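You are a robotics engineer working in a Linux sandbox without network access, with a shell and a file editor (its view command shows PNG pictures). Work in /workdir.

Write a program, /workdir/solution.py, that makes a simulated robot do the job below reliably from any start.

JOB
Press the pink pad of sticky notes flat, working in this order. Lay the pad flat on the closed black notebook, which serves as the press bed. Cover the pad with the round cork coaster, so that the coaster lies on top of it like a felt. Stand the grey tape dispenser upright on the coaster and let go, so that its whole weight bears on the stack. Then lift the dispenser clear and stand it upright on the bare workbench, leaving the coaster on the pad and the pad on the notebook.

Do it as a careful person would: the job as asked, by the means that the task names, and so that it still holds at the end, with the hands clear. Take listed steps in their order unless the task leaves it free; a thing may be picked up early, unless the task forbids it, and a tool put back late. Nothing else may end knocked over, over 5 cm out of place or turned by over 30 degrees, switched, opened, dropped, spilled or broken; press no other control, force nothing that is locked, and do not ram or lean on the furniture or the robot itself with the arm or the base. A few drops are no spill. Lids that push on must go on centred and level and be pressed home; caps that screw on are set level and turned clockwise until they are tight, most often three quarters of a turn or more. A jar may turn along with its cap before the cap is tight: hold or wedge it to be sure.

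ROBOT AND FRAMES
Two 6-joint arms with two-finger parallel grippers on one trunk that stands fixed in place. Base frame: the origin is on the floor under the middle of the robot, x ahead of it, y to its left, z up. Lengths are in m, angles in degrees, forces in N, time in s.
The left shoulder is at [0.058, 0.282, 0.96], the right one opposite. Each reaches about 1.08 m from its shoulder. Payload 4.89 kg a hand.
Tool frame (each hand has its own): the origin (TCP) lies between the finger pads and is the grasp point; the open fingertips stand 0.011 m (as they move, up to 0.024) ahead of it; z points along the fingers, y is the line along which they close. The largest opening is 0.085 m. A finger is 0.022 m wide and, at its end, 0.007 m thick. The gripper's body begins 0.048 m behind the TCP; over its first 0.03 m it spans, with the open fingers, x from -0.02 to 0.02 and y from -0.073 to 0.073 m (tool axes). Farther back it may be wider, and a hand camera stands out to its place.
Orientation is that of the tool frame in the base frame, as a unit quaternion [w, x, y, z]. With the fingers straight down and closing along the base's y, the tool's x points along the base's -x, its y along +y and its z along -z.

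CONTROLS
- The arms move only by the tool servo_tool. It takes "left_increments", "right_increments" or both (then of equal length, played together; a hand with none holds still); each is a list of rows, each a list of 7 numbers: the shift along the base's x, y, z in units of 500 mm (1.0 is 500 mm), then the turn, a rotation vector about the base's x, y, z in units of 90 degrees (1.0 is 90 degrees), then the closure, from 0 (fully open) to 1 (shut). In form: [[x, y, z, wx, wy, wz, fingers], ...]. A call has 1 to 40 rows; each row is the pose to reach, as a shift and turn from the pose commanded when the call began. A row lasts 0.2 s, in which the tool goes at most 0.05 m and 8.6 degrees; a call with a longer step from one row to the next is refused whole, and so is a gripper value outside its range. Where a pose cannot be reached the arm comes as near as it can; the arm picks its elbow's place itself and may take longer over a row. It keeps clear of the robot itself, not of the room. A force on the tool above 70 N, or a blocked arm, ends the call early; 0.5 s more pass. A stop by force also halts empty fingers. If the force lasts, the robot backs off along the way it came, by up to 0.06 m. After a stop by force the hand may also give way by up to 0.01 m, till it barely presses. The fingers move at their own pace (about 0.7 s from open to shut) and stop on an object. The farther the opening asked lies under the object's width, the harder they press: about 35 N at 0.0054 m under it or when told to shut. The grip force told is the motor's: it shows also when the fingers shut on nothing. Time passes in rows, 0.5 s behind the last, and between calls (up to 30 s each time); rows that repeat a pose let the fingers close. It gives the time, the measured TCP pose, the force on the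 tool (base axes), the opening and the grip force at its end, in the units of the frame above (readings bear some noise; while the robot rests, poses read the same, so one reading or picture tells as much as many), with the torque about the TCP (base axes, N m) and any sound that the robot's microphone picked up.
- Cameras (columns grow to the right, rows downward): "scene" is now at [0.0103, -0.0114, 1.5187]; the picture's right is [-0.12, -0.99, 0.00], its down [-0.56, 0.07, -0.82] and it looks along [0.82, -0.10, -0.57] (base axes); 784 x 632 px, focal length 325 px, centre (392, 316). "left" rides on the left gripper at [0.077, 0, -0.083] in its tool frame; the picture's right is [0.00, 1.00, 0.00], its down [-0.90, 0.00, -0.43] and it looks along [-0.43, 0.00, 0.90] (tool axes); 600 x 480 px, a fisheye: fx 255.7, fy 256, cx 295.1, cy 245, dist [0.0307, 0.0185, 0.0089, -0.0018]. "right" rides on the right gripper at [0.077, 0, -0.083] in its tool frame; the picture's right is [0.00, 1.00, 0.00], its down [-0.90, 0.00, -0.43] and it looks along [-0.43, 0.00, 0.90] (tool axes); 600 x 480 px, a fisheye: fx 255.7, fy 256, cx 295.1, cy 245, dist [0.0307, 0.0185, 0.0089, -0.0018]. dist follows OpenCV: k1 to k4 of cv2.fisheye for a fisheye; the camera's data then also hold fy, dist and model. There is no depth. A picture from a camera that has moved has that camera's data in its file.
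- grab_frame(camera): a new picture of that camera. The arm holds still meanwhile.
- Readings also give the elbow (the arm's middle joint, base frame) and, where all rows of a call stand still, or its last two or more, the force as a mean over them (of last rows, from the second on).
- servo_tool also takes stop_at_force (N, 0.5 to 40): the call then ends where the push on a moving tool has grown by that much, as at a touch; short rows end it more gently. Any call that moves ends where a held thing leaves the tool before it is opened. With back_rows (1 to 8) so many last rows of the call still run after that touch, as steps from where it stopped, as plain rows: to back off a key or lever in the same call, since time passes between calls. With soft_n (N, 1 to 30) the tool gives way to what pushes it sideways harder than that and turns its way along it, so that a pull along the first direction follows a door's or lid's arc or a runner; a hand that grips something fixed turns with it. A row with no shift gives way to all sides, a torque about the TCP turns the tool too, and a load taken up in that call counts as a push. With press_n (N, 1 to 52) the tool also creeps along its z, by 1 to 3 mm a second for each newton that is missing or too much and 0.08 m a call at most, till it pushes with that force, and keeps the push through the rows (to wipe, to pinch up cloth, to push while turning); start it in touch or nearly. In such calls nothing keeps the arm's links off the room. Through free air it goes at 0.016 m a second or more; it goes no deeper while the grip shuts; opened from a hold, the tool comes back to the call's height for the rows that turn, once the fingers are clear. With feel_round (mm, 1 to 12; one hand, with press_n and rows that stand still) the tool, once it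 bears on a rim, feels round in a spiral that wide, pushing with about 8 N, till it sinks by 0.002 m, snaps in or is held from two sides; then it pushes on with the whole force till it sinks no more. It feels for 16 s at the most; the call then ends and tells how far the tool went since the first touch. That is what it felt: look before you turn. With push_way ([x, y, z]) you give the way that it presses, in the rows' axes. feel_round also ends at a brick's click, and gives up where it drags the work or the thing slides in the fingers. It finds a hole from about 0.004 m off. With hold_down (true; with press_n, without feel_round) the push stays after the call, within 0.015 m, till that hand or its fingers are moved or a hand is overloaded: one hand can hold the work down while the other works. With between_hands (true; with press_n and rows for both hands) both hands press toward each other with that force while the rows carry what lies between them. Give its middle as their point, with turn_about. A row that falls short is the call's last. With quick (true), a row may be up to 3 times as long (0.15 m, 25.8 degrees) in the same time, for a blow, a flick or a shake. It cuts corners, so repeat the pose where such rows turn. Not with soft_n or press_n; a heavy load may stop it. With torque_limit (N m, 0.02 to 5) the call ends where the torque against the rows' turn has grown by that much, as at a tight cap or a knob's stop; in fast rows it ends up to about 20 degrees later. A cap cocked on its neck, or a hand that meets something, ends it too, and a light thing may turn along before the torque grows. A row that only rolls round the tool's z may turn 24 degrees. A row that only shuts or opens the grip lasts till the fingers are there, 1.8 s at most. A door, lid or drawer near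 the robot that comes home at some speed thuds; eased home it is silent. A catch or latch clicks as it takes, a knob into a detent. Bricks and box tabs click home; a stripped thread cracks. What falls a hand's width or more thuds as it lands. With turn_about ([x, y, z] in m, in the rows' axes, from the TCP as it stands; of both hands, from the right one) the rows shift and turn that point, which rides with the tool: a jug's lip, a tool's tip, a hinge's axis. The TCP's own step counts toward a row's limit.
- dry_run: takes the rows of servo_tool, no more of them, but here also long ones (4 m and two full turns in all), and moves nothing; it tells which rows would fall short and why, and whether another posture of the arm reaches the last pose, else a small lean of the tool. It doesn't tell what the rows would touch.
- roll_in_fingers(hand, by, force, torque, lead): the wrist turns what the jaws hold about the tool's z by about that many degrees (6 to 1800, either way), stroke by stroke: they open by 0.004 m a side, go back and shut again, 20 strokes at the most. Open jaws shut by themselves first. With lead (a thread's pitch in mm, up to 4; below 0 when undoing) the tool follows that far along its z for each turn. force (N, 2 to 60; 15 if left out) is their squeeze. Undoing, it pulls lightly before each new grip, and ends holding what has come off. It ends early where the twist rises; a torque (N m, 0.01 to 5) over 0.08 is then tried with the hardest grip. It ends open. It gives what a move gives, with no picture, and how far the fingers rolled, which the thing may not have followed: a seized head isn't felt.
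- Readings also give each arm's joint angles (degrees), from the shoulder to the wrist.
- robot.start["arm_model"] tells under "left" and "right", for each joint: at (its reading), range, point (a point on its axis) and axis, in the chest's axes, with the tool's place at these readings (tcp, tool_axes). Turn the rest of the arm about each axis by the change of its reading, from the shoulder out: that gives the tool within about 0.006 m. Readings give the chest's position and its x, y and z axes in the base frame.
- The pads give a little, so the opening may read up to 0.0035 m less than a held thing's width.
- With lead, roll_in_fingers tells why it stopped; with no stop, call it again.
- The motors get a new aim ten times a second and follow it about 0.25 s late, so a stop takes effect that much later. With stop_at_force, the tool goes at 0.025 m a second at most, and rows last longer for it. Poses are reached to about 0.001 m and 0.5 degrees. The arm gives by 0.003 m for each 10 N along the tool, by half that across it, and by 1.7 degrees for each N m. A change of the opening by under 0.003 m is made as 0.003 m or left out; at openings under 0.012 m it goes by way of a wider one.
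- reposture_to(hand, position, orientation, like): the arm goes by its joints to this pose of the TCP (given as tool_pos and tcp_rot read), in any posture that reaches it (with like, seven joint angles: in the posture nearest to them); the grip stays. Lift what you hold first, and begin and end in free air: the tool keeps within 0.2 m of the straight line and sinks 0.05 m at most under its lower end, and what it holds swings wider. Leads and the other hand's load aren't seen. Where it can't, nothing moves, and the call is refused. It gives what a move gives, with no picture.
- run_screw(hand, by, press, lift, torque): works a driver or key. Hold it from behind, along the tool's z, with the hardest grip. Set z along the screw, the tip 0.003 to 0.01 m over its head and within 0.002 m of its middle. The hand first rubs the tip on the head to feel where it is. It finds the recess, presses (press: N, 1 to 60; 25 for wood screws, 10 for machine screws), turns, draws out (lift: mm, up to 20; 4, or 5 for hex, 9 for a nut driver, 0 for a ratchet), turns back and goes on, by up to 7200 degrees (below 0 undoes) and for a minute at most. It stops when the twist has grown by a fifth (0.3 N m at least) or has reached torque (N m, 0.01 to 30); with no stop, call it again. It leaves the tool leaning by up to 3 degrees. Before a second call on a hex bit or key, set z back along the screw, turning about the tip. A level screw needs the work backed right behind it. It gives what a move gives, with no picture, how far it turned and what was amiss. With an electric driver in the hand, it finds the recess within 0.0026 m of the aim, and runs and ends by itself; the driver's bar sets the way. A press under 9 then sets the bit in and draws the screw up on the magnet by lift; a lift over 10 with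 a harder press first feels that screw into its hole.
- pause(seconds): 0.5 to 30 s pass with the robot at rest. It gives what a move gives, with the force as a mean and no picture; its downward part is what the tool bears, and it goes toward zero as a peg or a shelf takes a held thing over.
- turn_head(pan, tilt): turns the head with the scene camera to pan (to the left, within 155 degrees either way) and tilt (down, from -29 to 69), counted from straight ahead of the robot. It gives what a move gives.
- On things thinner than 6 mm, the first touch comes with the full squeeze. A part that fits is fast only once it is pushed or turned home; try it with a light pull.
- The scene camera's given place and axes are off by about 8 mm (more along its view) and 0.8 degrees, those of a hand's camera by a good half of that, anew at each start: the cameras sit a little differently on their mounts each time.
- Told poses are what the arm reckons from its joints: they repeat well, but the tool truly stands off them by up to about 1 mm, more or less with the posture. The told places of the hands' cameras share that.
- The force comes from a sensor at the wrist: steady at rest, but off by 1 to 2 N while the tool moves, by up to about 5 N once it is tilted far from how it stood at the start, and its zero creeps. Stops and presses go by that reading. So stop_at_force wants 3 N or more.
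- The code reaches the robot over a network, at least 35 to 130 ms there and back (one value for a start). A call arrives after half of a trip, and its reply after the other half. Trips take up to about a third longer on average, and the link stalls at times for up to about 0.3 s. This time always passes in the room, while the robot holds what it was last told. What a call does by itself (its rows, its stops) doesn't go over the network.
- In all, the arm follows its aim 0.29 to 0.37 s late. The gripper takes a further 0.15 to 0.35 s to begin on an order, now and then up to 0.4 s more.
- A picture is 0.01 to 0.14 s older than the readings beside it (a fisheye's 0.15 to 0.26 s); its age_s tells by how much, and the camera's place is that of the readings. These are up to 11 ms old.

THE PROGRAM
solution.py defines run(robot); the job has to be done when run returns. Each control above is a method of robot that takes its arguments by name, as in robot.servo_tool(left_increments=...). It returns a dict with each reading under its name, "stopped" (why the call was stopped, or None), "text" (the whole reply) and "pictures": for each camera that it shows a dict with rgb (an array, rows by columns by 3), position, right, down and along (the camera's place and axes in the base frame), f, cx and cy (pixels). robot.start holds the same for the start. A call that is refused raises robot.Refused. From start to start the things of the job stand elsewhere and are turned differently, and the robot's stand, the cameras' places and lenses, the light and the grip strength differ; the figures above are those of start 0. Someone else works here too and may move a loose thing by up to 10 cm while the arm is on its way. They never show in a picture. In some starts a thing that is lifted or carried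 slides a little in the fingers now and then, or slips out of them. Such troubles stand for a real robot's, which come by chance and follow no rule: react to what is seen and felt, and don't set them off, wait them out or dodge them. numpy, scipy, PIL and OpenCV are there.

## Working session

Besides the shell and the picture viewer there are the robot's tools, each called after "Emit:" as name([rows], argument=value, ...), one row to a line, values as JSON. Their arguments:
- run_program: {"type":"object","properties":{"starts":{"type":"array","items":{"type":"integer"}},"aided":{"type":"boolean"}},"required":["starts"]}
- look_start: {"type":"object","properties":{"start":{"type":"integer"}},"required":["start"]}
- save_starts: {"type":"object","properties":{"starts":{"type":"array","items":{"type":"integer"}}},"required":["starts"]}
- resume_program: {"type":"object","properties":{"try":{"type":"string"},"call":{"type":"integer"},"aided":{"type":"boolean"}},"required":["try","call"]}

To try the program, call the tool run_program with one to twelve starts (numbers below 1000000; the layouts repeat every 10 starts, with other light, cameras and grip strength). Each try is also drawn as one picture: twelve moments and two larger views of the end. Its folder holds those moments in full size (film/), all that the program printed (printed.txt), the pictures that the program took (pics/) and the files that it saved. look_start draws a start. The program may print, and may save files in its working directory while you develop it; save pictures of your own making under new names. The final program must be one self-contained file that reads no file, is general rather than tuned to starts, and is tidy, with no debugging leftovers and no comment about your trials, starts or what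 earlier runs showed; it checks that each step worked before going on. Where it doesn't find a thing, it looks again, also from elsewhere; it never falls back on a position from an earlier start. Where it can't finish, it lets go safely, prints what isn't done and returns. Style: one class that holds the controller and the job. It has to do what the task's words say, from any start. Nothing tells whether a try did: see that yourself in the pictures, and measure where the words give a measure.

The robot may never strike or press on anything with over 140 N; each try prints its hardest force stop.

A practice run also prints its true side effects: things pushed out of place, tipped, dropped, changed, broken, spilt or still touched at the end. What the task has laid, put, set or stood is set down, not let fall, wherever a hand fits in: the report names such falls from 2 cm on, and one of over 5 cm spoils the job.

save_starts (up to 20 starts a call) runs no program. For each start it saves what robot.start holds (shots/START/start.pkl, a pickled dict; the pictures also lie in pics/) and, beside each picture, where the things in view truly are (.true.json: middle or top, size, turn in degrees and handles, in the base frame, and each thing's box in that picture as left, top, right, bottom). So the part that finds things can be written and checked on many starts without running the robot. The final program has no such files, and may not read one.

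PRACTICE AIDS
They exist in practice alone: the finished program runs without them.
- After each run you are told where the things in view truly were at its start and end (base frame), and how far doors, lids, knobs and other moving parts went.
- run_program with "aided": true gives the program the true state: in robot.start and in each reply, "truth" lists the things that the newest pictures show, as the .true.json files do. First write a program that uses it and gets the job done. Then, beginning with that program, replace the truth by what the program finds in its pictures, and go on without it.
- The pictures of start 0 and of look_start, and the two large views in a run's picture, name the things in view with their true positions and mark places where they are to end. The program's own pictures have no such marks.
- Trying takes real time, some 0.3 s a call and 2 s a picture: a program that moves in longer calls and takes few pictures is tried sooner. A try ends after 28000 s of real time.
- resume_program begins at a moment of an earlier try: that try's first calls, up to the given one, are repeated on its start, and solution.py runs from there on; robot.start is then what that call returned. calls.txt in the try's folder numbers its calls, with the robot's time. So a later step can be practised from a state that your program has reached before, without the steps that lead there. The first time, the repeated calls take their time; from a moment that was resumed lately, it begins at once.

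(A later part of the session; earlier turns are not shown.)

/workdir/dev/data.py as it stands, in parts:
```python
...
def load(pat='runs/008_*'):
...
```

Emit:
run_program(starts=[33,34,37,39], aided=true)

```text
start 33: the program ran to its end; ended at 871 s after 563 calls; force stops 0; side effects: none; picture: runs/021_start33/film.png
truly, at the start (base frame, m): sticky notes middle [0.753, -0.415, 0.765], turned 21.0 degrees; notebook middle [0.735, -0.201, 0.766], turned -108.0 degrees; coaster middle [0.801, 0.299, 0.763], turned -36.0 degrees; tape dispenser middle [0.66, 0.327, 0.796], turned -70.0 degrees; plywood workbench top [0.97, -0.1, 0.76], turned 180.0 degrees; teal memory stick middle [0.914, -0.06, 0.764], turned -108.0 degrees; light strip remote middle [0.94, -0.155, 0.765], turned 180.0 degrees; rechargeable battery middle [0.956, -0.251, 0.771], turned -176.0 degrees; orange memory stick middle [0.922, -0.023, 0.764], turned -76.0 degrees; rechargeable battery middle [0.963, -0.268, 0.771], turned -177.0 degrees
truly, at the end (base frame, m): sticky notes middle [0.691, -0.2, 0.778], turned -27.0 degrees; notebook middle [0.734, -0.207, 0.766], turned -107.0 degrees; coaster middle [0.688, -0.199, 0.786], turned -23.0 degrees; tape dispenser middle [0.69, 0.329, 0.796], turned -68.0 degrees; plywood workbench top [0.97, -0.1, 0.76], turned 180.0 degrees; remote dim key middle [0.932, -0.188, 0.771], slid to -0.0 (shut 0.0, open 0.002); remote colour key middle [0.945, -0.157, 0.771], slid to -0.0 (shut 0.0, open 0.002); light strip remote middle [0.94, -0.155, 0.765], turned 180.0 degrees; rechargeable battery middle [0.956, -0.251, 0.771], turned -176.0 degrees; remote power key middle [0.957, -0.127, 0.771], slid to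 -0.0 (shut 0.0, open 0.002); teal memory stick middle [0.914, -0.06, 0.764], turned -108.0 degrees; rechargeable battery middle [0.963, -0.268, 0.771], turned -177.0 degrees; rechargeable battery middle [0.957, -0.297, 0.771], turned -12.0 degrees; battery tray middle [0.96, -0.29, 0.767], turned 180.0 degrees; rechargeable battery middle [0.964, -0.326, 0.771], turned -167.0 degrees; orange memory stick middle [0.922, -0.023, 0.764], turned -76.0 degrees
truly, parts that move: copier copy key slides from 0 (shut) to 2 (open) mm: -0 at the start, -0 to -0 on the way, -0 at the end; remote dim key slides from 0 (shut) to 2 (open) mm: -0 at the start, -0 to -0 on the way, -0 at the end; remote colour key slides from 0 (shut) to 2 (open) mm: -0 at the start, -0 to -0 on the way, -0 at the end; copier power key slides from 0 (shut) to 2 (open) mm: -0 at the start, -0 to -0 on the way, -0 at the end; remote power key slides from 0 (shut) to 2 (open) mm: -0 at the start, -0 to -0 on the way, -0 at the end
While trying to lay the pad on the notebook: test drop.
While trying to cover the pad with the coaster: test drop.
While trying to cover the pad with the coaster: the hands missed the coaster.
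While trying to stand the dispenser on the coaster: the dispenser slid in the fingers.
While trying to stand the dispenser on the coaster: test drop.
While trying to stand the dispenser on the bare bench: the dispenser slipped out.
While trying to stand the dispenser on the bare bench: the dispenser slipped out.
The pad has been pressed.

start 34: the program ran to its end; ended at 1226 s after 705 calls; force stops 0; side effects: notebook was pushed out of place; picture: runs/021_start34/film.png
truly, at the start (base frame, m): sticky notes middle [0.767, -0.213, 0.765], turned -76.0 degrees; notebook middle [0.758, -0.002, 0.766], turned 101.0 degrees; coaster middle [0.765, 0.216, 0.763], turned -80.0 degrees; tape dispenser middle [0.786, 0.467, 0.796], turned 78.0 degrees; plywood workbench top [1.02, -0.1, 0.76], turned 180.0 degrees
truly, at the end (base frame, m): sticky notes middle [0.762, -0.059, 0.778], turned -82.0 degrees; notebook middle [0.766, -0.063, 0.766], turned 98.0 degrees; coaster middle [0.764, -0.06, 0.786], turned -119.0 degrees; tape dispenser middle [0.784, 0.437, 0.796], turned 67.0 degrees; plywood workbench top [1.02, -0.1, 0.76], turned 180.0 degrees; teal memory stick middle [0.964, -0.06, 0.764], turned -108.0 degrees; orange memory stick middle [0.972, -0.023, 0.764], turned -76.0 degrees; remote power key middle [1.007, -0.127, 0.771], slid to -0.0 (shut 0.0, open 0.002); light strip remote middle [0.99, -0.155, 0.765], turned 180.0 degrees; remote colour key middle [0.995, -0.157, 0.771], slid to -0.0 (shut 0.0, open 0.002); remote dim key middle [0.982, -0.188, 0.771], slid to -0.0 (shut 0.0, open 0.002); mobile phone middle [1.015, 0.087, 0.764], turned -156.0 degrees; rechargeable battery middle [1.006, -0.252, 0.771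], turned -176.0 degrees; rechargeable battery middle [1.013, -0.269, 0.771], turned -177.0 degrees; battery tray middle [1.01, -0.29, 0.767], turned 180.0 degrees; wireless charging pad middle [1.122, -0.1, 0.764], turned 180.0 degrees
truly, parts that move: remote dim key slides from 0 (shut) to 2 (open) mm: -0 at the start, -0 to -0 on the way, -0 at the end; remote colour key slides from 0 (shut) to 2 (open) mm: -0 at the start, -0 to -0 on the way, -0 at the end; remote power key slides from 0 (shut) to 2 (open) mm: -0 at the start, -0 to -0 on the way, -0 at the end
While trying to lay the pad on the notebook: test drop.
While trying to cover the pad with the coaster: test drop.
While trying to cover the pad with the coaster: the coaster would not slide.
While trying to cover the pad with the coaster: the coaster would not slide.
While trying to cover the pad with the coaster: the coaster would not slide.
While trying to cover the pad with the coaster: the coaster would not slide.
While trying to cover the pad with the coaster: the coaster would not slide.
While trying to stand the dispenser on the coaster: test drop.
The pad has been pressed.

start 37: the program ran to its end; ended at 920 s after 537 calls; force stops 0; side effects: tape dispenser was let fall 3 cm into its place; picture: runs/021_start37/film.png
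truly, at the start (base frame, m): sticky notes middle [0.677, -0.329, 0.765], turned -88.0 degrees; notebook middle [0.739, -0.073, 0.766], turned 82.0 degrees; coaster middle [0.698, 0.109, 0.763], turned -129.0 degrees; tape dispenser middle [0.827, 0.157, 0.796], turned 96.0 degrees; plywood workbench top [0.97, -0.1, 0.76], turned 180.0 degrees; remote dim key middle [0.932, -0.188, 0.771], slid to -0.0 (shut 0.0, open 0.002); light strip remote middle [0.94, -0.155, 0.765], turned 180.0 degrees; remote colour key middle [0.945, -0.157, 0.771], slid to -0.0 (shut 0.0, open 0.002); teal memory stick middle [0.914, -0.06, 0.764], turned -108.0 degrees; rechargeable battery middle [0.956, -0.251, 0.771], turned -176.0 degrees
truly, at the end (base frame, m): sticky notes middle [0.747, -0.126, 0.778], turned -94.0 degrees; notebook middle [0.748, -0.113, 0.766], turned 84.0 degrees; coaster middle [0.753, -0.089, 0.786], turned -137.0 degrees; tape dispenser middle [0.8, 0.056, 0.796], turned 90.0 degrees; plywood workbench top [0.97, -0.1, 0.76], turned 180.0 degrees; teal memory stick middle [0.914, -0.06, 0.764], turned -108.0 degrees; orange memory stick middle [0.922, -0.023, 0.764], turned -76.0 degrees; remote colour key middle [0.945, -0.157, 0.771], slid to -0.0 (shut 0.0, open 0.002); remote power key middle [0.957, -0.127, 0.771], slid to -0.0 (shut 0.0, open 0.002); light strip remote middle [0.94, -0.155, 0.765], turned 180.0 degrees; remote dim key middle [0.932, -0.188, 0.771], slid to -0.0 (shut 0.0, open 0.002); rechargeable battery middle [0.956, -0.251, 0.771], turned -176.0 degrees; mobile phone middle [0.965, 0.087, 0.764], turned -156.0 degrees; rechargeable battery middle [0.963, -0.268, 0.771], turned -177.0 degrees; rechargeable battery middle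 [0.957, -0.297, 0.771], turned -12.0 degrees; battery tray middle [0.96, -0.29, 0.767], turned 180.0 degrees
truly, parts that move: remote dim key slides from 0 (shut) to 2 (open) mm: -0 at the start, -0 to -0 on the way, -0 at the end; remote colour key slides from 0 (shut) to 2 (open) mm: -0 at the start, -0 to -0 on the way, -0 at the end; remote power key slides from 0 (shut) to 2 (open) mm: -0 at the start, -0 to -0 on the way, -0 at the end
While trying to lay the pad on the notebook: the pad has been moved.
While trying to lay the pad on the notebook: the pad slipped out.
While trying to lay the pad on the notebook: test drop.
While trying to cover the pad with the coaster: test drop.
While trying to cover the pad with the coaster: the coaster would not slide.
While trying to stand the dispenser on the coaster: test drop.
While trying to stand the dispenser on the bare bench: the dispenser slipped out.
While trying to stand the dispenser on the bare bench: the dispenser slid in the fingers.
While trying to cover the pad with the coaster: a finger met something beside the coaster.
While trying to cover the pad with the coaster: a finger met something beside the coaster.
While trying to cover the pad with the coaster: a finger met something beside the coaster.
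While trying to cover the pad with the coaster: a finger met something beside the coaster.
While trying to cover the pad with the coaster: a finger met something beside the coaster.
While trying to cover the pad with the coaster: a finger met something beside the coaster.
Not done: cover the pad with the coaster; stand the dispenser on the coaster; stand the dispenser on the bare bench.

start 39: the program ran to its end; ended at 1107 s after 729 calls; force stops 0; side effects: coaster tipped; picture: runs/021_start39/film.png
truly, at the start (base frame, m): sticky notes middle [0.827, -0.256, 0.765], turned -165.0 degrees; notebook middle [0.76, -0.09, 0.766], turned 180.0 degrees; coaster middle [0.817, 0.094, 0.763], turned 98.0 degrees; tape dispenser middle [0.745, 0.272, 0.796], turned -64.0 degrees; plywood workbench top [0.97, -0.15, 0.76], turned 180.0 degrees; remote dim key middle [0.932, -0.238, 0.771], slid to -0.0 (shut 0.0, open 0.002); light strip remote middle [0.94, -0.205, 0.765], turned 180.0 degrees; remote colour key middle [0.945, -0.207, 0.771], slid to -0.0 (shut 0.0, open 0.002); teal memory stick middle [0.914, -0.11, 0.764], turned -108.0 degrees; rechargeable battery middle [0.956, -0.301, 0.771], turned -176.0 degrees; remote power key middle [0.957, -0.177, 0.771], slid to -0.0 (shut 0.0, open 0.002); rechargeable battery middle [0.963, -0.318, 0.771], turned -177.0 degrees; rechargeable battery middle [0.957, -0.347, 0.771], turned -12.0 degrees; battery tray middle [0.96, -0.34, 0.767], turned 180.0 degrees; orange memory stick middle [0.922, -0.073, 0.764], turned -76.0 degrees; rechargeable battery middle [0.964, -0.376, 0.771], turned -167.0 degrees
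truly, at the end (base frame, m): sticky notes middle [0.756, -0.092, 0.784], turned 180.0 degrees; notebook middle [0.76, -0.091, 0.766], turned 180.0 degrees; coaster middle [0.748, -0.082, 0.776], turned -97.0 degrees; tape dispenser middle [0.737, 0.282, 0.796], turned -56.0 degrees; plywood workbench top [0.97, -0.15, 0.76], turned 180.0 degrees; teal memory stick middle [0.914, -0.11, 0.764], turned -108.0 degrees; remote dim key middle [0.932, -0.238, 0.771], slid to -0.0 (shut 0.0, open 0.002); remote colour key middle [0.945, -0.207, 0.771], slid to -0.0 (shut 0.0, open 0.002); light strip remote middle [0.94, -0.205, 0.765], turned 180.0 degrees; orange memory stick middle [0.922, -0.073, 0.764], turned -76.0 degrees; remote power key middle [0.957, -0.177, 0.771], slid to -0.0 (shut 0.0, open 0.002); rechargeable battery middle [0.956, -0.301, 0.771], turned -176.0 degrees; mobile phone middle [0.965, 0.037, 0.764], turned -156.0 degrees; rechargeable battery middle [0.963, -0.318, 0.771], turned -177.0 degrees; rechargeable battery middle [0.957, -0.347, 0.771], turned -12.0 degrees; battery tray middle [0.96, -0.34, 0.767], turned 180.0 degrees
truly, parts that move: remote dim key slides from 0 (shut) to 2 (open) mm: -0 at the start, -0 to -0 on the way, -0 at the end; remote colour key slides from 0 (shut) to 2 (open) mm: -0 at the start, -0 to -0 on the way, -0 at the end; remote power key slides from 0 (shut) to 2 (open) mm: -0 at the start, -0 to -0 on the way, -0 at the end; spray bottle trigger turns from 0 (shut) to 20 (open) degrees: -0 at the start, -0 to -0 on the way, -0 at the end; copier power key slides from 0 (shut) to 2 (open) mm: -0 at the start, -0 to -0 on the way, -0 at the end; copier copy key slides from 0 (shut) to 2 (open) mm: -0 at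 the start, -0 to -0 on the way, -0 at the end; copier erase key slides from 0 (shut) to 2 (open) mm: -0 at the start, -0 to -0 on the way, -0 at the end
While trying to lay the pad on the notebook: test drop.
While trying to cover the pad with the coaster: test drop.
While trying to cover the pad with the coaster: the coaster has been moved.
While trying to stand the dispenser on the coaster: test drop.
While trying to lay the pad on the notebook: the pad slipped out.
While trying to check where the things are: not found: coaster.
While trying to check where the things are: not found: coaster.
While trying to check where the things are: not found: coaster.
While trying to check where the things are: not found: coaster.
While trying to check where the things are: not found: coaster.
While trying to check where the things are: not found: coaster.
While trying to check where the things are: not found: coaster.
While trying to check where the things are: not found: coaster.
While trying to check where the things are: not found: coaster.
While trying to check where the things are: not found: coaster.
While trying to check where the things are: not found: coaster.
While trying to check where the things are: not found: coaster.
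While trying to check where the things are: not found: coaster.
While trying to check where the things are: not found: coaster.
While trying to check where the things are: not found: coaster.
Not done: check where the things are; cover the pad with the coaster; stand the dispenser on the coaster; stand the dispenser on the bare bench.
```

```bash
cd /workdir; cat dev/brief.py; python dev/brief.py 021_start39 "DROP coaster" 70 | cut -c1-170
```

```text
import sys,re
# brief.py RUN [from-pattern] [max events]
L=open(f'runs/{sys.argv[1]}/log.txt').read().split('\n')
out=[];last={}
on=len(sys.argv)<3
for l in L:
    if not on and re.search(sys.argv[2],l): on=True
    if 'TRUTH' in l: last[l.split('[')[0].split()[-1]]=re.sub(r'\s+',' ',l.split('TRUTH')[1]).replace('sticky notes','pad').replace('tape ','').replace(', ',',').replace('0.','.')
    elif on and (l.startswith(('>> push','>> clasp','>> grasp','>> check','!!')) or 'DROP' in l):
        out+=['{'+x.strip()+'}' for x in last.values()]; last={}
        out.append(re.sub(r'(\d\.\d{3})\d+',r'\1',l.strip()).replace('RuntimeError',''))
    elif not on: last={}
print(' '.join(out[:int(sys.argv[3]) if len(sys.argv)>3 else 99]))
DROP coaster 0.110 {coaster [.794,.016,.776] 99.0 tilt 15} !! carry ('test drop') !! cover_pad ('test drop') >> check_things >> clasp_coaster 45 {coaster [.823,.102,.763]
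```

```bash
cd /workdir; python dev/brief.py 021_start39 "DROP coaster" 45 | cut -c1-3500; echo; echo; python dev/brief.py 021_start34 "DROP coaster" 75; echo; python dev/brief.py 021_start37 "DROP coaster" 70
```

```text
DROP coaster 0.110 {coaster [.794,.016,.776] 99.0 tilt 15} !! carry ('test drop') !! cover_pad ('test drop') >> check_things >> clasp_coaster 45 {coaster [.823,.102,.763] 10.0 tilt 0} !! clasp_coaster ('the coaster has been moved') !! cover_pad ('the coaster has been moved') >> check_things >> clasp_coaster -45 {coaster [.758,-.09,.786] 101.0 tilt 0} >> check_things >> grasp left dispenser -63.372 0.0 0.032 0.046 0.02 {dispenser [.756,.032,.844] -64.0 tilt 0} DROP dispenser 0.128 {pad [.752,-.172,.778] -177.0 tilt 0} {coaster [.753,-.087,.797] -102.0 tilt 154} {dispenser [.756,.029,.807] -57.0 tilt 8} !! carry ('test drop') !! weigh_down ('test drop') >> check_things >> grasp left dispenser -55.211 0.0 0.032 0.046 0.02 {coaster [.748,-.082,.776] -97.0 tilt 180} {dispenser [.738,.282,.796] -56.0 tilt 0} >> check_things >> grasp right pad 91.972 0 0.016 0.073 0.0 {pad [.755,-.135,.783] -18.0 tilt 8} !! carry ('the pad slipped out') !! lay_pad ('the pad slipped out') >> check_things >> grasp right pad 88.448 -0.01 0.016 0.073 0.0 {pad [.756,-.092,.784] 18.0 tilt 0} >> check_things !! check_things ('not found: coaster') >> check_things !! check_things ('not found: coaster') >> check_things !! check_things ('not found: coaster') >> check_things !! check_things ('not found: coaster') >> check_things !! check_things ('not found: coaster') >> check_things !! check_things ('not found: coaster')


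DROP coaster 0.079 {coaster [.759,.077,.776] -85.0 tilt 15} !! carry ('test drop') !! cover_pad ('test drop') >> check_things >> push_coaster left -92.040 [-0.035 -0.999] 0.03 0.759 {coaster [.755,.048,.783] -85.0 tilt 14} >> push_coaster left -89.857 [ 0.002 -0.999] 0.028 0.772 {pad [.756,-.006,.778] -79.0 tilt 0} {notebook [.758,-.007,.766] 101.0 tilt 0} {coaster [.752,.056,.78] -9.0 tilt 15} !! push_coaster ('the coaster would not slide') !! cover_pad ('the coaster would not slide') >> check_things >> push_coaster left -85.851 [ 0.072 -0.997] 0.018 0.759 {coaster [.749,.043,.783] -95.0 tilt 14} >> push_coaster left -81.129 [ 0.154 -0.988] 0.028 0.772 {pad [.757,-.011,.778] -79.0 tilt 0} {notebook [.759,-.012,.766] 10.0 tilt 0} {coaster [.747,.051,.78] -96.0 tilt 16} !! push_coaster ('the coaster would not slide') !! cover_pad ('the coaster would not slide') {coaster [.747,.051,.78] -96.0 tilt 15} >> check_things >> push_coaster left -80.785 [ 0.160 -0.987] 0.022 0.759 {coaster [.749,.035,.784] -94.0 tilt 14} >> push_coaster left -81.028 [ 0.155 -0.987] 0.024 0.772 {pad [.758,-.023,.778] -8.0 tilt 0} {notebook [.76,-.024,.766] 10.0 tilt 0} {coaster [.75,.034,.781] -95.0 tilt 15} >> push_coaster left -80.567 [ 0.163 -0.986] 0.036 0.772 {pad [.76,-.031,.778] -8.0 tilt 0} {notebook [.762,-.031,.766] 10.0 tilt 0} {coaster [.751,.032,.779] -94.0 tilt 15} !! push_coaster ('the coaster would not slide') !! cover_pad ('the coaster would not slide') >> check_things >> push_coaster left -80.781 [ 0.160 -0.987] 0.024 0.759 {coaster [.753,.015,.784] -92.0 tilt 14} >> push_coaster left -80.581 [ 0.163 -0.986] 0.024 0.772 {pad [.762,-.045,.778] -8.0 tilt 0} {notebook [.764,-.045,.766] 99.0 tilt 0} {coaster [.754,.013,.781] -92.0 tilt 15} >> push_coaster left -81.761 [ 0.143 -0.989]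 0.036 0.772 {pad [.764,-.055,.778] -81.0 tilt 0} {notebook [.766,-.055,.766] 99.0 tilt 0} {coaster [.756,.009,.78] -92.0 tilt 16} !! push_coaster ('the coaster would not slide') !! cover_pad ('the coaster would not slide') {coaster [.756,.009,.779] -92.0 tilt 15} >> check_things >> push_coaster left -82.337 [ 0.133 -0.991] 0.022 0.759 {coaster [.758,-.007,.784] -91.0 tilt 14} >> push_coaster right 96.536 [ 0.113 -0.993] 0.028 0.772 {pad [.764,-.063,.778] -81.0 tilt 0} {notebook [.766,-.063,.766] 98.0 tilt 0} {coaster [.756,-.004,.781] -95.0 tilt 16} !! push_coaster ('the coaster would not slide') !! cover_pad ('the coaster would not slide') {coaster [.756,-.005,.781] -94.0 tilt 15} >> check_things >> push_coaster right 98.513 [ 0.148 -0.988] 0.02 0.759 {coaster [.758,-.026,.786] -94.0 tilt 0} >> push_coaster right 98.623 [ 0.149 -0.988] 0.018 0.772 {coaster [.761,-.043,.786] -94.0 tilt 0} >> clasp_coaster 0 {coaster [.764,-.064,.787] -10.0 tilt 0} >> check_things >> grasp left dispenser 78.027 0.0 0.032 0.046 0.02 {dispenser [.768,-.004,.843] 78.0 tilt 0} DROP dispenser 0.050 {pad [.777,-.094,.778] -69.0 tilt 0} {coaster [.757,-.075,.789] -11.0 tilt 15} {dispenser [.769,-.007,.815] 68.0 tilt 13} !! carry ('test drop')

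DROP coaster 0.085 {coaster [.72,.008,.776] -135.0 tilt 15} !! carry ('test drop') !! cover_pad ('test drop') >> check_things >> push_coaster left -76.947 [ 0.225 -0.974 ] 0.028 0.758 {coaster [.729,-.017,.782] -137.0 tilt 15} >> push_coaster right 100.483 [ 0.181 -0.983] 0.032 0.771 {pad [.743,-.094,.778] -98.0 tilt 0} {notebook [.745,-.095,.766] 83.0 tilt 0} {coaster [.734,-.033,.781] -136.0 tilt 15} >> push_coaster right 99.808 [ 0.170 -0.985] 0.038 0.771 {pad [.745,-.098,.778] -97.0 tilt 0} {notebook [.746,-.1,.766] 84.0 tilt 0} {coaster [.736,-.035,.78] -136.0 tilt 15} !! push_coaster ('the coaster would not slide') !! cover_pad ('the coaster would not slide') >> check_things >> push_coaster right 100.010 [ 0.173 -0.984] 0.016 0.758 {coaster [.739,-.051,.784] -138.0 tilt 14} >> push_coaster right 98.909 [ 0.154 -0.987] 0.026 0.771 {pad [.747,-.112,.778] -97.0 tilt 0} {notebook [.748,-.113,.766] 84.0 tilt 0} {coaster [.747,-.072,.786] -134.0 tilt 14} >> push_coaster right 89.372 [-0.010 -0.999   ] 0.018 0.771 {coaster [.748,-.092,.786] -133.0 tilt 0} >> clasp_coaster 0 {coaster [.747,-.115,.787] -134.0 tilt 0} >> check_things >> grasp left dispenser -85.599 0.0 0.032 0.046 0.02 {dispenser [.756,-.082,.842] 96.0 tilt 0} DROP dispenser 0.035 {coaster [.749,-.099,.794] -135.0 tilt 19} {dispenser [.759,-.055,.82] 96.0 tilt 19} !! carry ('test drop') !! weigh_down ('test drop') >> check_things >> grasp left dispenser -83.509 0.0 0.032 0.046 0.02 {coaster [.753,-.088,.786] -137.0 tilt 12} {dispenser [.776,-.023,.811] 91.0 tilt 12} {pad [.747,-.126,.778] -94.0 tilt 0} !! carry ('the dispenser slipped out') !! put_away ('the dispenser slipped out') >> check_things >> grasp left dispenser -89.056 0.0 0.032 0.046 0.02 {coaster [.753,-.089,.786] -137.0 tilt 0} {dispenser [.8,.056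,.796] 9.0 tilt 0} !! carry ('the dispenser slid in the fingers') !! put_away ('the dispenser slid in the fingers') >> check_things >> push_coaster right 78.144 [-0.205 -0.978] 0.02 0.771 !! push_coaster ('a finger met something beside the coaster') !! cover_pad ('a finger met something beside the coaster') >> check_things >> push_coaster right 78.886 [-0.192 -0.981] 0.02 0.771 !! push_coaster ('a finger met something beside the coaster') !! cover_pad ('a finger met something beside the coaster') >> check_things >> push_coaster right 78.540 [-0.198  -0.980] 0.02 0.771 !! push_coaster ('a finger met something beside the coaster') !! cover_pad ('a finger met something beside the coaster') >> check_things >> push_coaster right 78.632 [-0.197 -0.980] 0.02 0.771 !! push_coaster ('a finger met something beside the coaster') !! cover_pad ('a finger met something beside the coaster') >> check_things >> push_coaster right 78.112 [-0.205 -0.978] 0.02 0.771 !! push_coaster ('a finger met something beside the coaster') !! cover_pad ('a finger met something beside the coaster') >> check_things
```

```bash
cd /workdir; awk '/DROP coaster/{f=1} f' runs/021_start34/log.txt | awk '/>> push_coaster/{n++} n>=1 && n<=2' | grep -v " pic " | cut -c1-175 | head -48; python - <<'E'
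import json,glob
for x in json.load(open(glob.glob('/workdir/shots/4/pics/*scene.true.json')[0])):
    if x['name'] in('notebook',): print(x)
E
```

```text
>> push_coaster left -92.04081531968323 [-0.03561142 -0.99936571] 0.03 0.7595780139137784
168 276s servo l11 [0.7611, 0.1393, 0.9098] F[0.1, -0.2, 0.6] w0.0853 g0.1  
169 278s servo l6 [0.7617, 0.1391, 0.8333] F[0.0, 0.2, 0.2] w0.0853 g0.2  
      confirm coaster [0.67, 0.67]
171 281s servo l4 [0.7617, 0.1391, 0.8335] F[0.0, 0.4, 0.4] w0.0296 g0.1  
172 285s servo l18 [0.7617, 0.1393, 0.7837] F[-0.1, -0.1, 0.9] w0.0296 g0.1  stopped in row 18 (left hand): TOUCH; th
173 286s servo l1 [0.7616, 0.1392, 0.7848] F[-0.2, 0.0, 0.1] w0.0296 g0.1  
174 288s servo l8 [0.76, 0.1013, 0.7846] F[-0.3, 1.2, 0.2] w0.0296 g0.1  
      TRUTH coaster [0.754, 0.057, 0.799] -87.0 tilt 49
175 290s servo l2 [0.7599, 0.1093, 0.7848] F[0.0, 0.2, 0.2] w0.0296 g0.0  
      TRUTH coaster [0.755, 0.048, 0.783] -85.0 tilt 14
176 291s servo l5 [0.76, 0.1093, 0.9094] F[-0.1, 0.3, 0.0] w0.0296 g0.1  
177 294s servo l11 [0.8107, 0.0153, 0.949] F[0.2, 0.9, 0.0] w0.0853 g0.0  
      see coaster [  0.755   0.046 -14.44 ] foot 0.773 score 0.97 n 72 err 0.4 -2.0 -0.0
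179 298s servo l17 [0.5005, 0.4999, 0.98] F[0.0, -0.4, 0.3] w0.0853 g0.2  
180 303s servo r18 [0.8075, 0.0275, 0.9495] F[-0.3, 0.2, 0.7] w0.0853 g0.0  
      see pad [ 7.5600e-01 -4.0000e-03  1.1887e+01] foot 0.773 score 1.00 n 40 err -0.4 -1.6 -0.1
182 307s servo r18 [0.4996, -0.4999, 0.9792] F[0.2, 0.2, -0.1] w0.0853 g0.1  
183 311s servo l17 [0.8081, 0.018, 0.9492] F[0.0, 0.1, 0.0] w0.0853 g0.0  
      see coaster [  0.755   0.046 -15.797] foot 0.773 score 0.98 n 72 err 0.5 -2.0 0.0
>> push_coaster left -89.85764906143909 [ 0.00248449 -0.99999691] 0.028 0.7725780139137784
185 315s servo l11 [0.7558, 0.1114, 0.9099] F[0.0, 0.1, -0.1] w0.0853 g0.1  
186 316s servo l6 [0.7554, 0.1124, 0.8335] F[0.3, -0.2, 0.3] w0.0853 g0.1  
      confirm coaster [0.55, 0.55]
188 319s servo l4 [0.7554, 0.1125, 0.8336] F[0.1, 0.5, 0.2] w0.0299 g0.1  
189 322s servo l14 [0.7555, 0.1125, 0.7928] F[0.0, 0.3, 0.2] w0.0299 g0.0  
190 324s servo l2 [0.7555, 0.1125, 0.7985] F[-0.2, 0.3, 0.0] w0.0299 g0.0  
191 326s servo l8 [0.7549, 0.0933, 0.7994] F[0.0, -0.4, 0.7] w0.0299 g0.1  stopped in row 6 (left hand): TOUCH; the
      TRUTH sticky notes [0.756, -0.006, 0.778] -79.0 tilt 0
      TRUTH notebook [0.758, -0.007, 0.766] 101.0 tilt 0
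      TRUTH coaster [0.752, 0.052, 0.787] -90.0 tilt 31
192 327s servo l2 [0.7555, 0.1012, 0.799] F[0.3, 0.2, 0.1] w0.0299 g0.0  
      TRUTH coaster [0.752, 0.056, 0.78] -90.0 tilt 15
!! push_coaster RuntimeError('the coaster would not slide')
!! cover_pad RuntimeError('the coaster would not slide')
>> recover
193 328s servo l5 [0.7555, 0.1015, 0.9093] F[-0.1, 0.2, -0.4] w0.0299 g0.1  
>> check_things
194 332s servo l15 [0.8448, 0.4638, 0.9499] F[0.3, 0.0, -0.1] w0.0853 g0.1  
      see dispenser [ 0.785  0.461 77.61 ] foot 0.760 score 0.90 n 71 err -0.5 -6.1 -0.4
196 336s servo l14 [0.8074, 0.0057, 0.949] F[-0.1, 0.2, -0.3] w0.0853 g0.1  
      see coaster [0.752 0.053 0.021] foot 0.773 score 0.97 n 72 err -0.0 -2.7 -0.0
198 340s servo l17 [0.4998, 0.5002, 0.9796] F[-0.1, -0.2, -0.1] w0.0853 g0.1  
199 344s servo r18 [0.8071, 0.0275, 0.9496] F[-0.1, 0.1, 0.3] w0.0853 g0.0  
      see pad [ 7.5600e-01 -8.0000e-03  1.1177e+01] foot 0.773 score 1.00 n 45 err 0.1 -1.7 0.2
201 346s servo r3 [0.8045, 0.0304, 0.9497] F[0.1, 0.0, 0.0] w0.0853 g0.1  
      see notebook [ 7.55000e-01 -4.00000e-03  1.00921e+02] foot 0.760 score 0.86 n 46 err -3.2 2.9 -0.1
>> cover_padTraceback (most recent call last):
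  File "<stdin>", line 3, in <module>
TypeError: string indices must be integers, not 'str'
```

```bash
cd /workdir; python dev/brief.py 021_start33 "DROP coaster" 60; grep -B32 "^!! clasp_coaster RuntimeError('the hands missed" runs/021_start33/log.txt | grep -v " pic " | cut -c1-175
```

```text
DROP coaster 0.082 {coaster [.718,-.101,.775] -23.0 tilt 14} !! carry ('test drop') !! cover_pad ('test drop') >> check_things >> push_coaster right 82.315 [-0.133 -0.991] 0.03 0.758 {coaster [.714,-.13,.781] -21.0 tilt 17} >> push_coaster right 82.666 [-0.127 -0.991] 0.02 0.758 {coaster [.713,-.15,.786] -18.0 tilt 16} >> clasp_coaster 0 {coaster [.713,-.148,.785] -19.0 tilt 15} !! clasp_coaster ('the hands missed the coaster') !! cover_pad ('the hands missed the coaster') {coaster [.713,-.148,.786] -19.0 tilt 16} >> check_things >> push_coaster right 80.326 [-0.168 -0.985] 0.018 0.771 {pad [.705,-.193,.778] -19.0 tilt 0} {notebook [.734,-.207,.766] -107.0 tilt 0} {coaster [.71,-.169,.786] -18.0 tilt 0} >> clasp_coaster 0 {coaster [.704,-.194,.787] -11.0 tilt 0} >> check_things >> grasp left dispenser -68.938 0.0 0.032 0.046 0.02 {dispenser [.681,.095,.796] -7.0 tilt 0} !! carry ('the dispenser slid in the fingers') !! weigh_down ('the dispenser slid in the fingers') >> check_things >> grasp right dispenser 110.674 0.0 0.032 0.046 0.02 {dispenser [.7,-.137,.842] -69.0 tilt 0} DROP dispenser 0.057 {pad [.702,-.197,.778] -22.0 tilt 0} {coaster [.703,-.195,.798] -15.0 tilt 18} {dispenser [.706,-.128,.818] -69.0 tilt 18} !! carry ('test drop') !! weigh_down ('test drop') >> check_things >> grasp left dispenser -65.082 0.0 0.032 0.046 0.02 {coaster [.713,-.192,.793] -14.0 tilt 16} {dispenser [.72,-.126,.815] -68.0 tilt 16} {pad [.691,-.198,.778] -26.0 tilt 0} !! carry ('the dispenser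 slipped out') !! put_away ('the dispenser slipped out') >> check_things >> grasp left dispenser -62.034 0.0 0.032 0.046 0.02 {coaster [.722,-.191,.786] -14.0 tilt 0} {dispenser [.712,.142,.796] -67.0 tilt 0} !! carry ('the dispenser slipped out') !! put_away ('the dispenser slipped out') >> check_things >> clasp_coaster 0 {coaster [.689,-.199,.786] -24.0 tilt 0} >> check_things >> grasp right dispenser 113.904 0.0 0.032 0.046 0.02 {dispenser [.69,-.2,.825] -68.0 tilt 0} >> check_things >> grasp left dispenser -67.730 0.0 0.032 0.046 0.02 {dispenser [.69,.328,.796] -68.0 tilt 0} >> check_things
      confirm coaster [0.69, 0.69]
217 347s servo l4 [0.713, -0.0888, 0.8283] F[0.1, -0.1, 0.2] w0.0461 g0.0 r4 [0.7123, -0.2136, 0.8279] F[-0.7, 0.6, -0.3] w0.0461 g0.1  
218 350s servo l10 [0.7134, -0.0889, 0.7996] F[-0.3, -0.2, 0.3] w0.0461 g0.1  
219 351s servo l2 [0.7133, -0.0889, 0.8064] F[-0.3, 0.0, -0.4] w0.0461 g0.1  
220 354s servo r10 [0.713, -0.2137, 0.8042] F[-1.0, 0.5, 0.7] w0.0461 g0.2  stopped in row 10 (right hand): TOUCH; t
      TRUTH coaster [0.713, -0.15, 0.786] -18.0 tilt 15
221 355s servo r1 [0.7127, -0.2138, 0.8053] F[-0.7, 0.6, 0.2] w0.0461 g0.1  
      TRUTH coaster [0.713, -0.15, 0.786] -18.0 tilt 16
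222 356s servo l3 [0.7133, -0.0889, 0.8065] F[-0.5, -0.1, -0.6] w0.0461 g0.1 r3 [0.7127, -0.2138, 0.8053] F[-0.5, 0.5, 0.3] w0.0461 g0.1  
223 357s servo l3 [0.7132, -0.0955, 0.8068] F[-0.6, 0.3, -0.4] w0.0461 g0.2 r3 [0.7129, -0.2067, 0.8055] F[-0.6, 0.2, -0.5] w0.0461 g0.1  
224 359s servo l3 [0.7132, -0.0956, 0.8067] F[-0.3, 0.6, -0.2] w0.0461 g0.1 r3 [0.713, -0.2067, 0.8056] F[-0.9, 0.5, -0.3] w0.0461 g0.1  
      squeeze 0.4 rim 55.6
225 360s servo l1 [0.713, -0.0967, 0.807] F[-0.5, 0.4, -0.4] w0.0461 g0.0 r1 [0.7129, -0.2058, 0.8055] F[-0.8, 0.0, -0.2] w0.0461 g0.0  
226 361s servo l3 [0.713, -0.0967, 0.807] F[-0.6, 0.3, -0.3] w0.0461 g0.1 r3 [0.713, -0.2058, 0.8055] F[-0.8, -0.2, -0.2] w0.0461 g0.1  
      squeeze 0.6 rim 54.6
227 362s servo l1 [0.7128, -0.0978, 0.8069] F[-0.5, 0.6, -0.4] w0.0461 g0.0 r1 [0.7131, -0.205, 0.8055] F[-0.7, -0.1, 0.0] w0.0461 g0.0  
228 363s servo l3 [0.7128, -0.0978, 0.8069] F[-0.5, 0.8, -0.2] w0.0461 g0.1 r3 [0.7132, -0.205, 0.8055] F[-1.1, 0.1, -0.2] w0.0461 g0.0  
      squeeze 0.7 rim 53.6
229 364s servo l1 [0.7128, -0.0986, 0.8073] F[-0.5, 1.4, -0.2] w0.0461 g0.0 r1 [0.7125, -0.2043, 0.8055] F[-0.9, -0.9, 0.0] w0.0461 g0.1  
230 366s servo l3 [0.7127, -0.0987, 0.8072] F[-0.5, 1.2, 0.0] w0.0461 g0.0 r3 [0.7126, -0.2045, 0.8053] F[-0.8, -0.7, 0.0] w0.0461 g0.2  
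      squeeze 1.3 rim 52.9
231 367s servo l1 [0.7129, -0.0988, 0.8072] F[-0.4, 3.3, -0.3] w0.0461 g0.1 r1 [0.7128, -0.204, 0.8053] F[-0.7, -2.7, 0.1] w0.0461 g0.1  
232 368s servo l3 [0.7129, -0.099, 0.8072] F[-0.5, 3.4, -0.3] w0.0461 g0.0 r3 [0.7128, -0.2041, 0.8054] F[-0.8, -2.4, -0.1] w0.0461 g0.0  
      squeeze 3.2 rim 52.6
233 370s servo l4 [0.7131, -0.0984, 0.8072] F[-0.1, 3.5, -0.4] w0.0428 g0.1 r4 [0.713, -0.2038, 0.8054] F[-0.9, -3.0, 0.0] w0.0428 g0.1  
234 371s servo l3 [0.7131, -0.0984, 0.8072] F[-0.1, 3.4, -0.2] w0.0428 g0.1 r3 [0.713, -0.2038, 0.8054] F[-1.0, -3.1, 0.0] w0.0428 g0.2  
      squeeze 3.6 rim 52.7
235 372s servo l4 [0.7132, -0.0988, 0.8072] F[-0.4, 3.3, -0.3] w0.0389 g0.0 r4 [0.7133, -0.2041, 0.8053] F[-0.9, -3.0, -0.2] w0.0389 g0.0  
      TRUTH coaster [0.713, -0.148, 0.785] -19.0 tilt 15
236 374s servo l3 [0.7132, -0.0988, 0.8072] F[-0.2, 3.4, -0.3] w0.0389 g0.1 r3 [0.7133, -0.2041, 0.8053] F[-0.9, -2.8, -0.1] w0.0389 g0.2  
      squeeze 3.4 rim 52.7
!! clasp_coaster RuntimeError('the hands missed the coaster')
```

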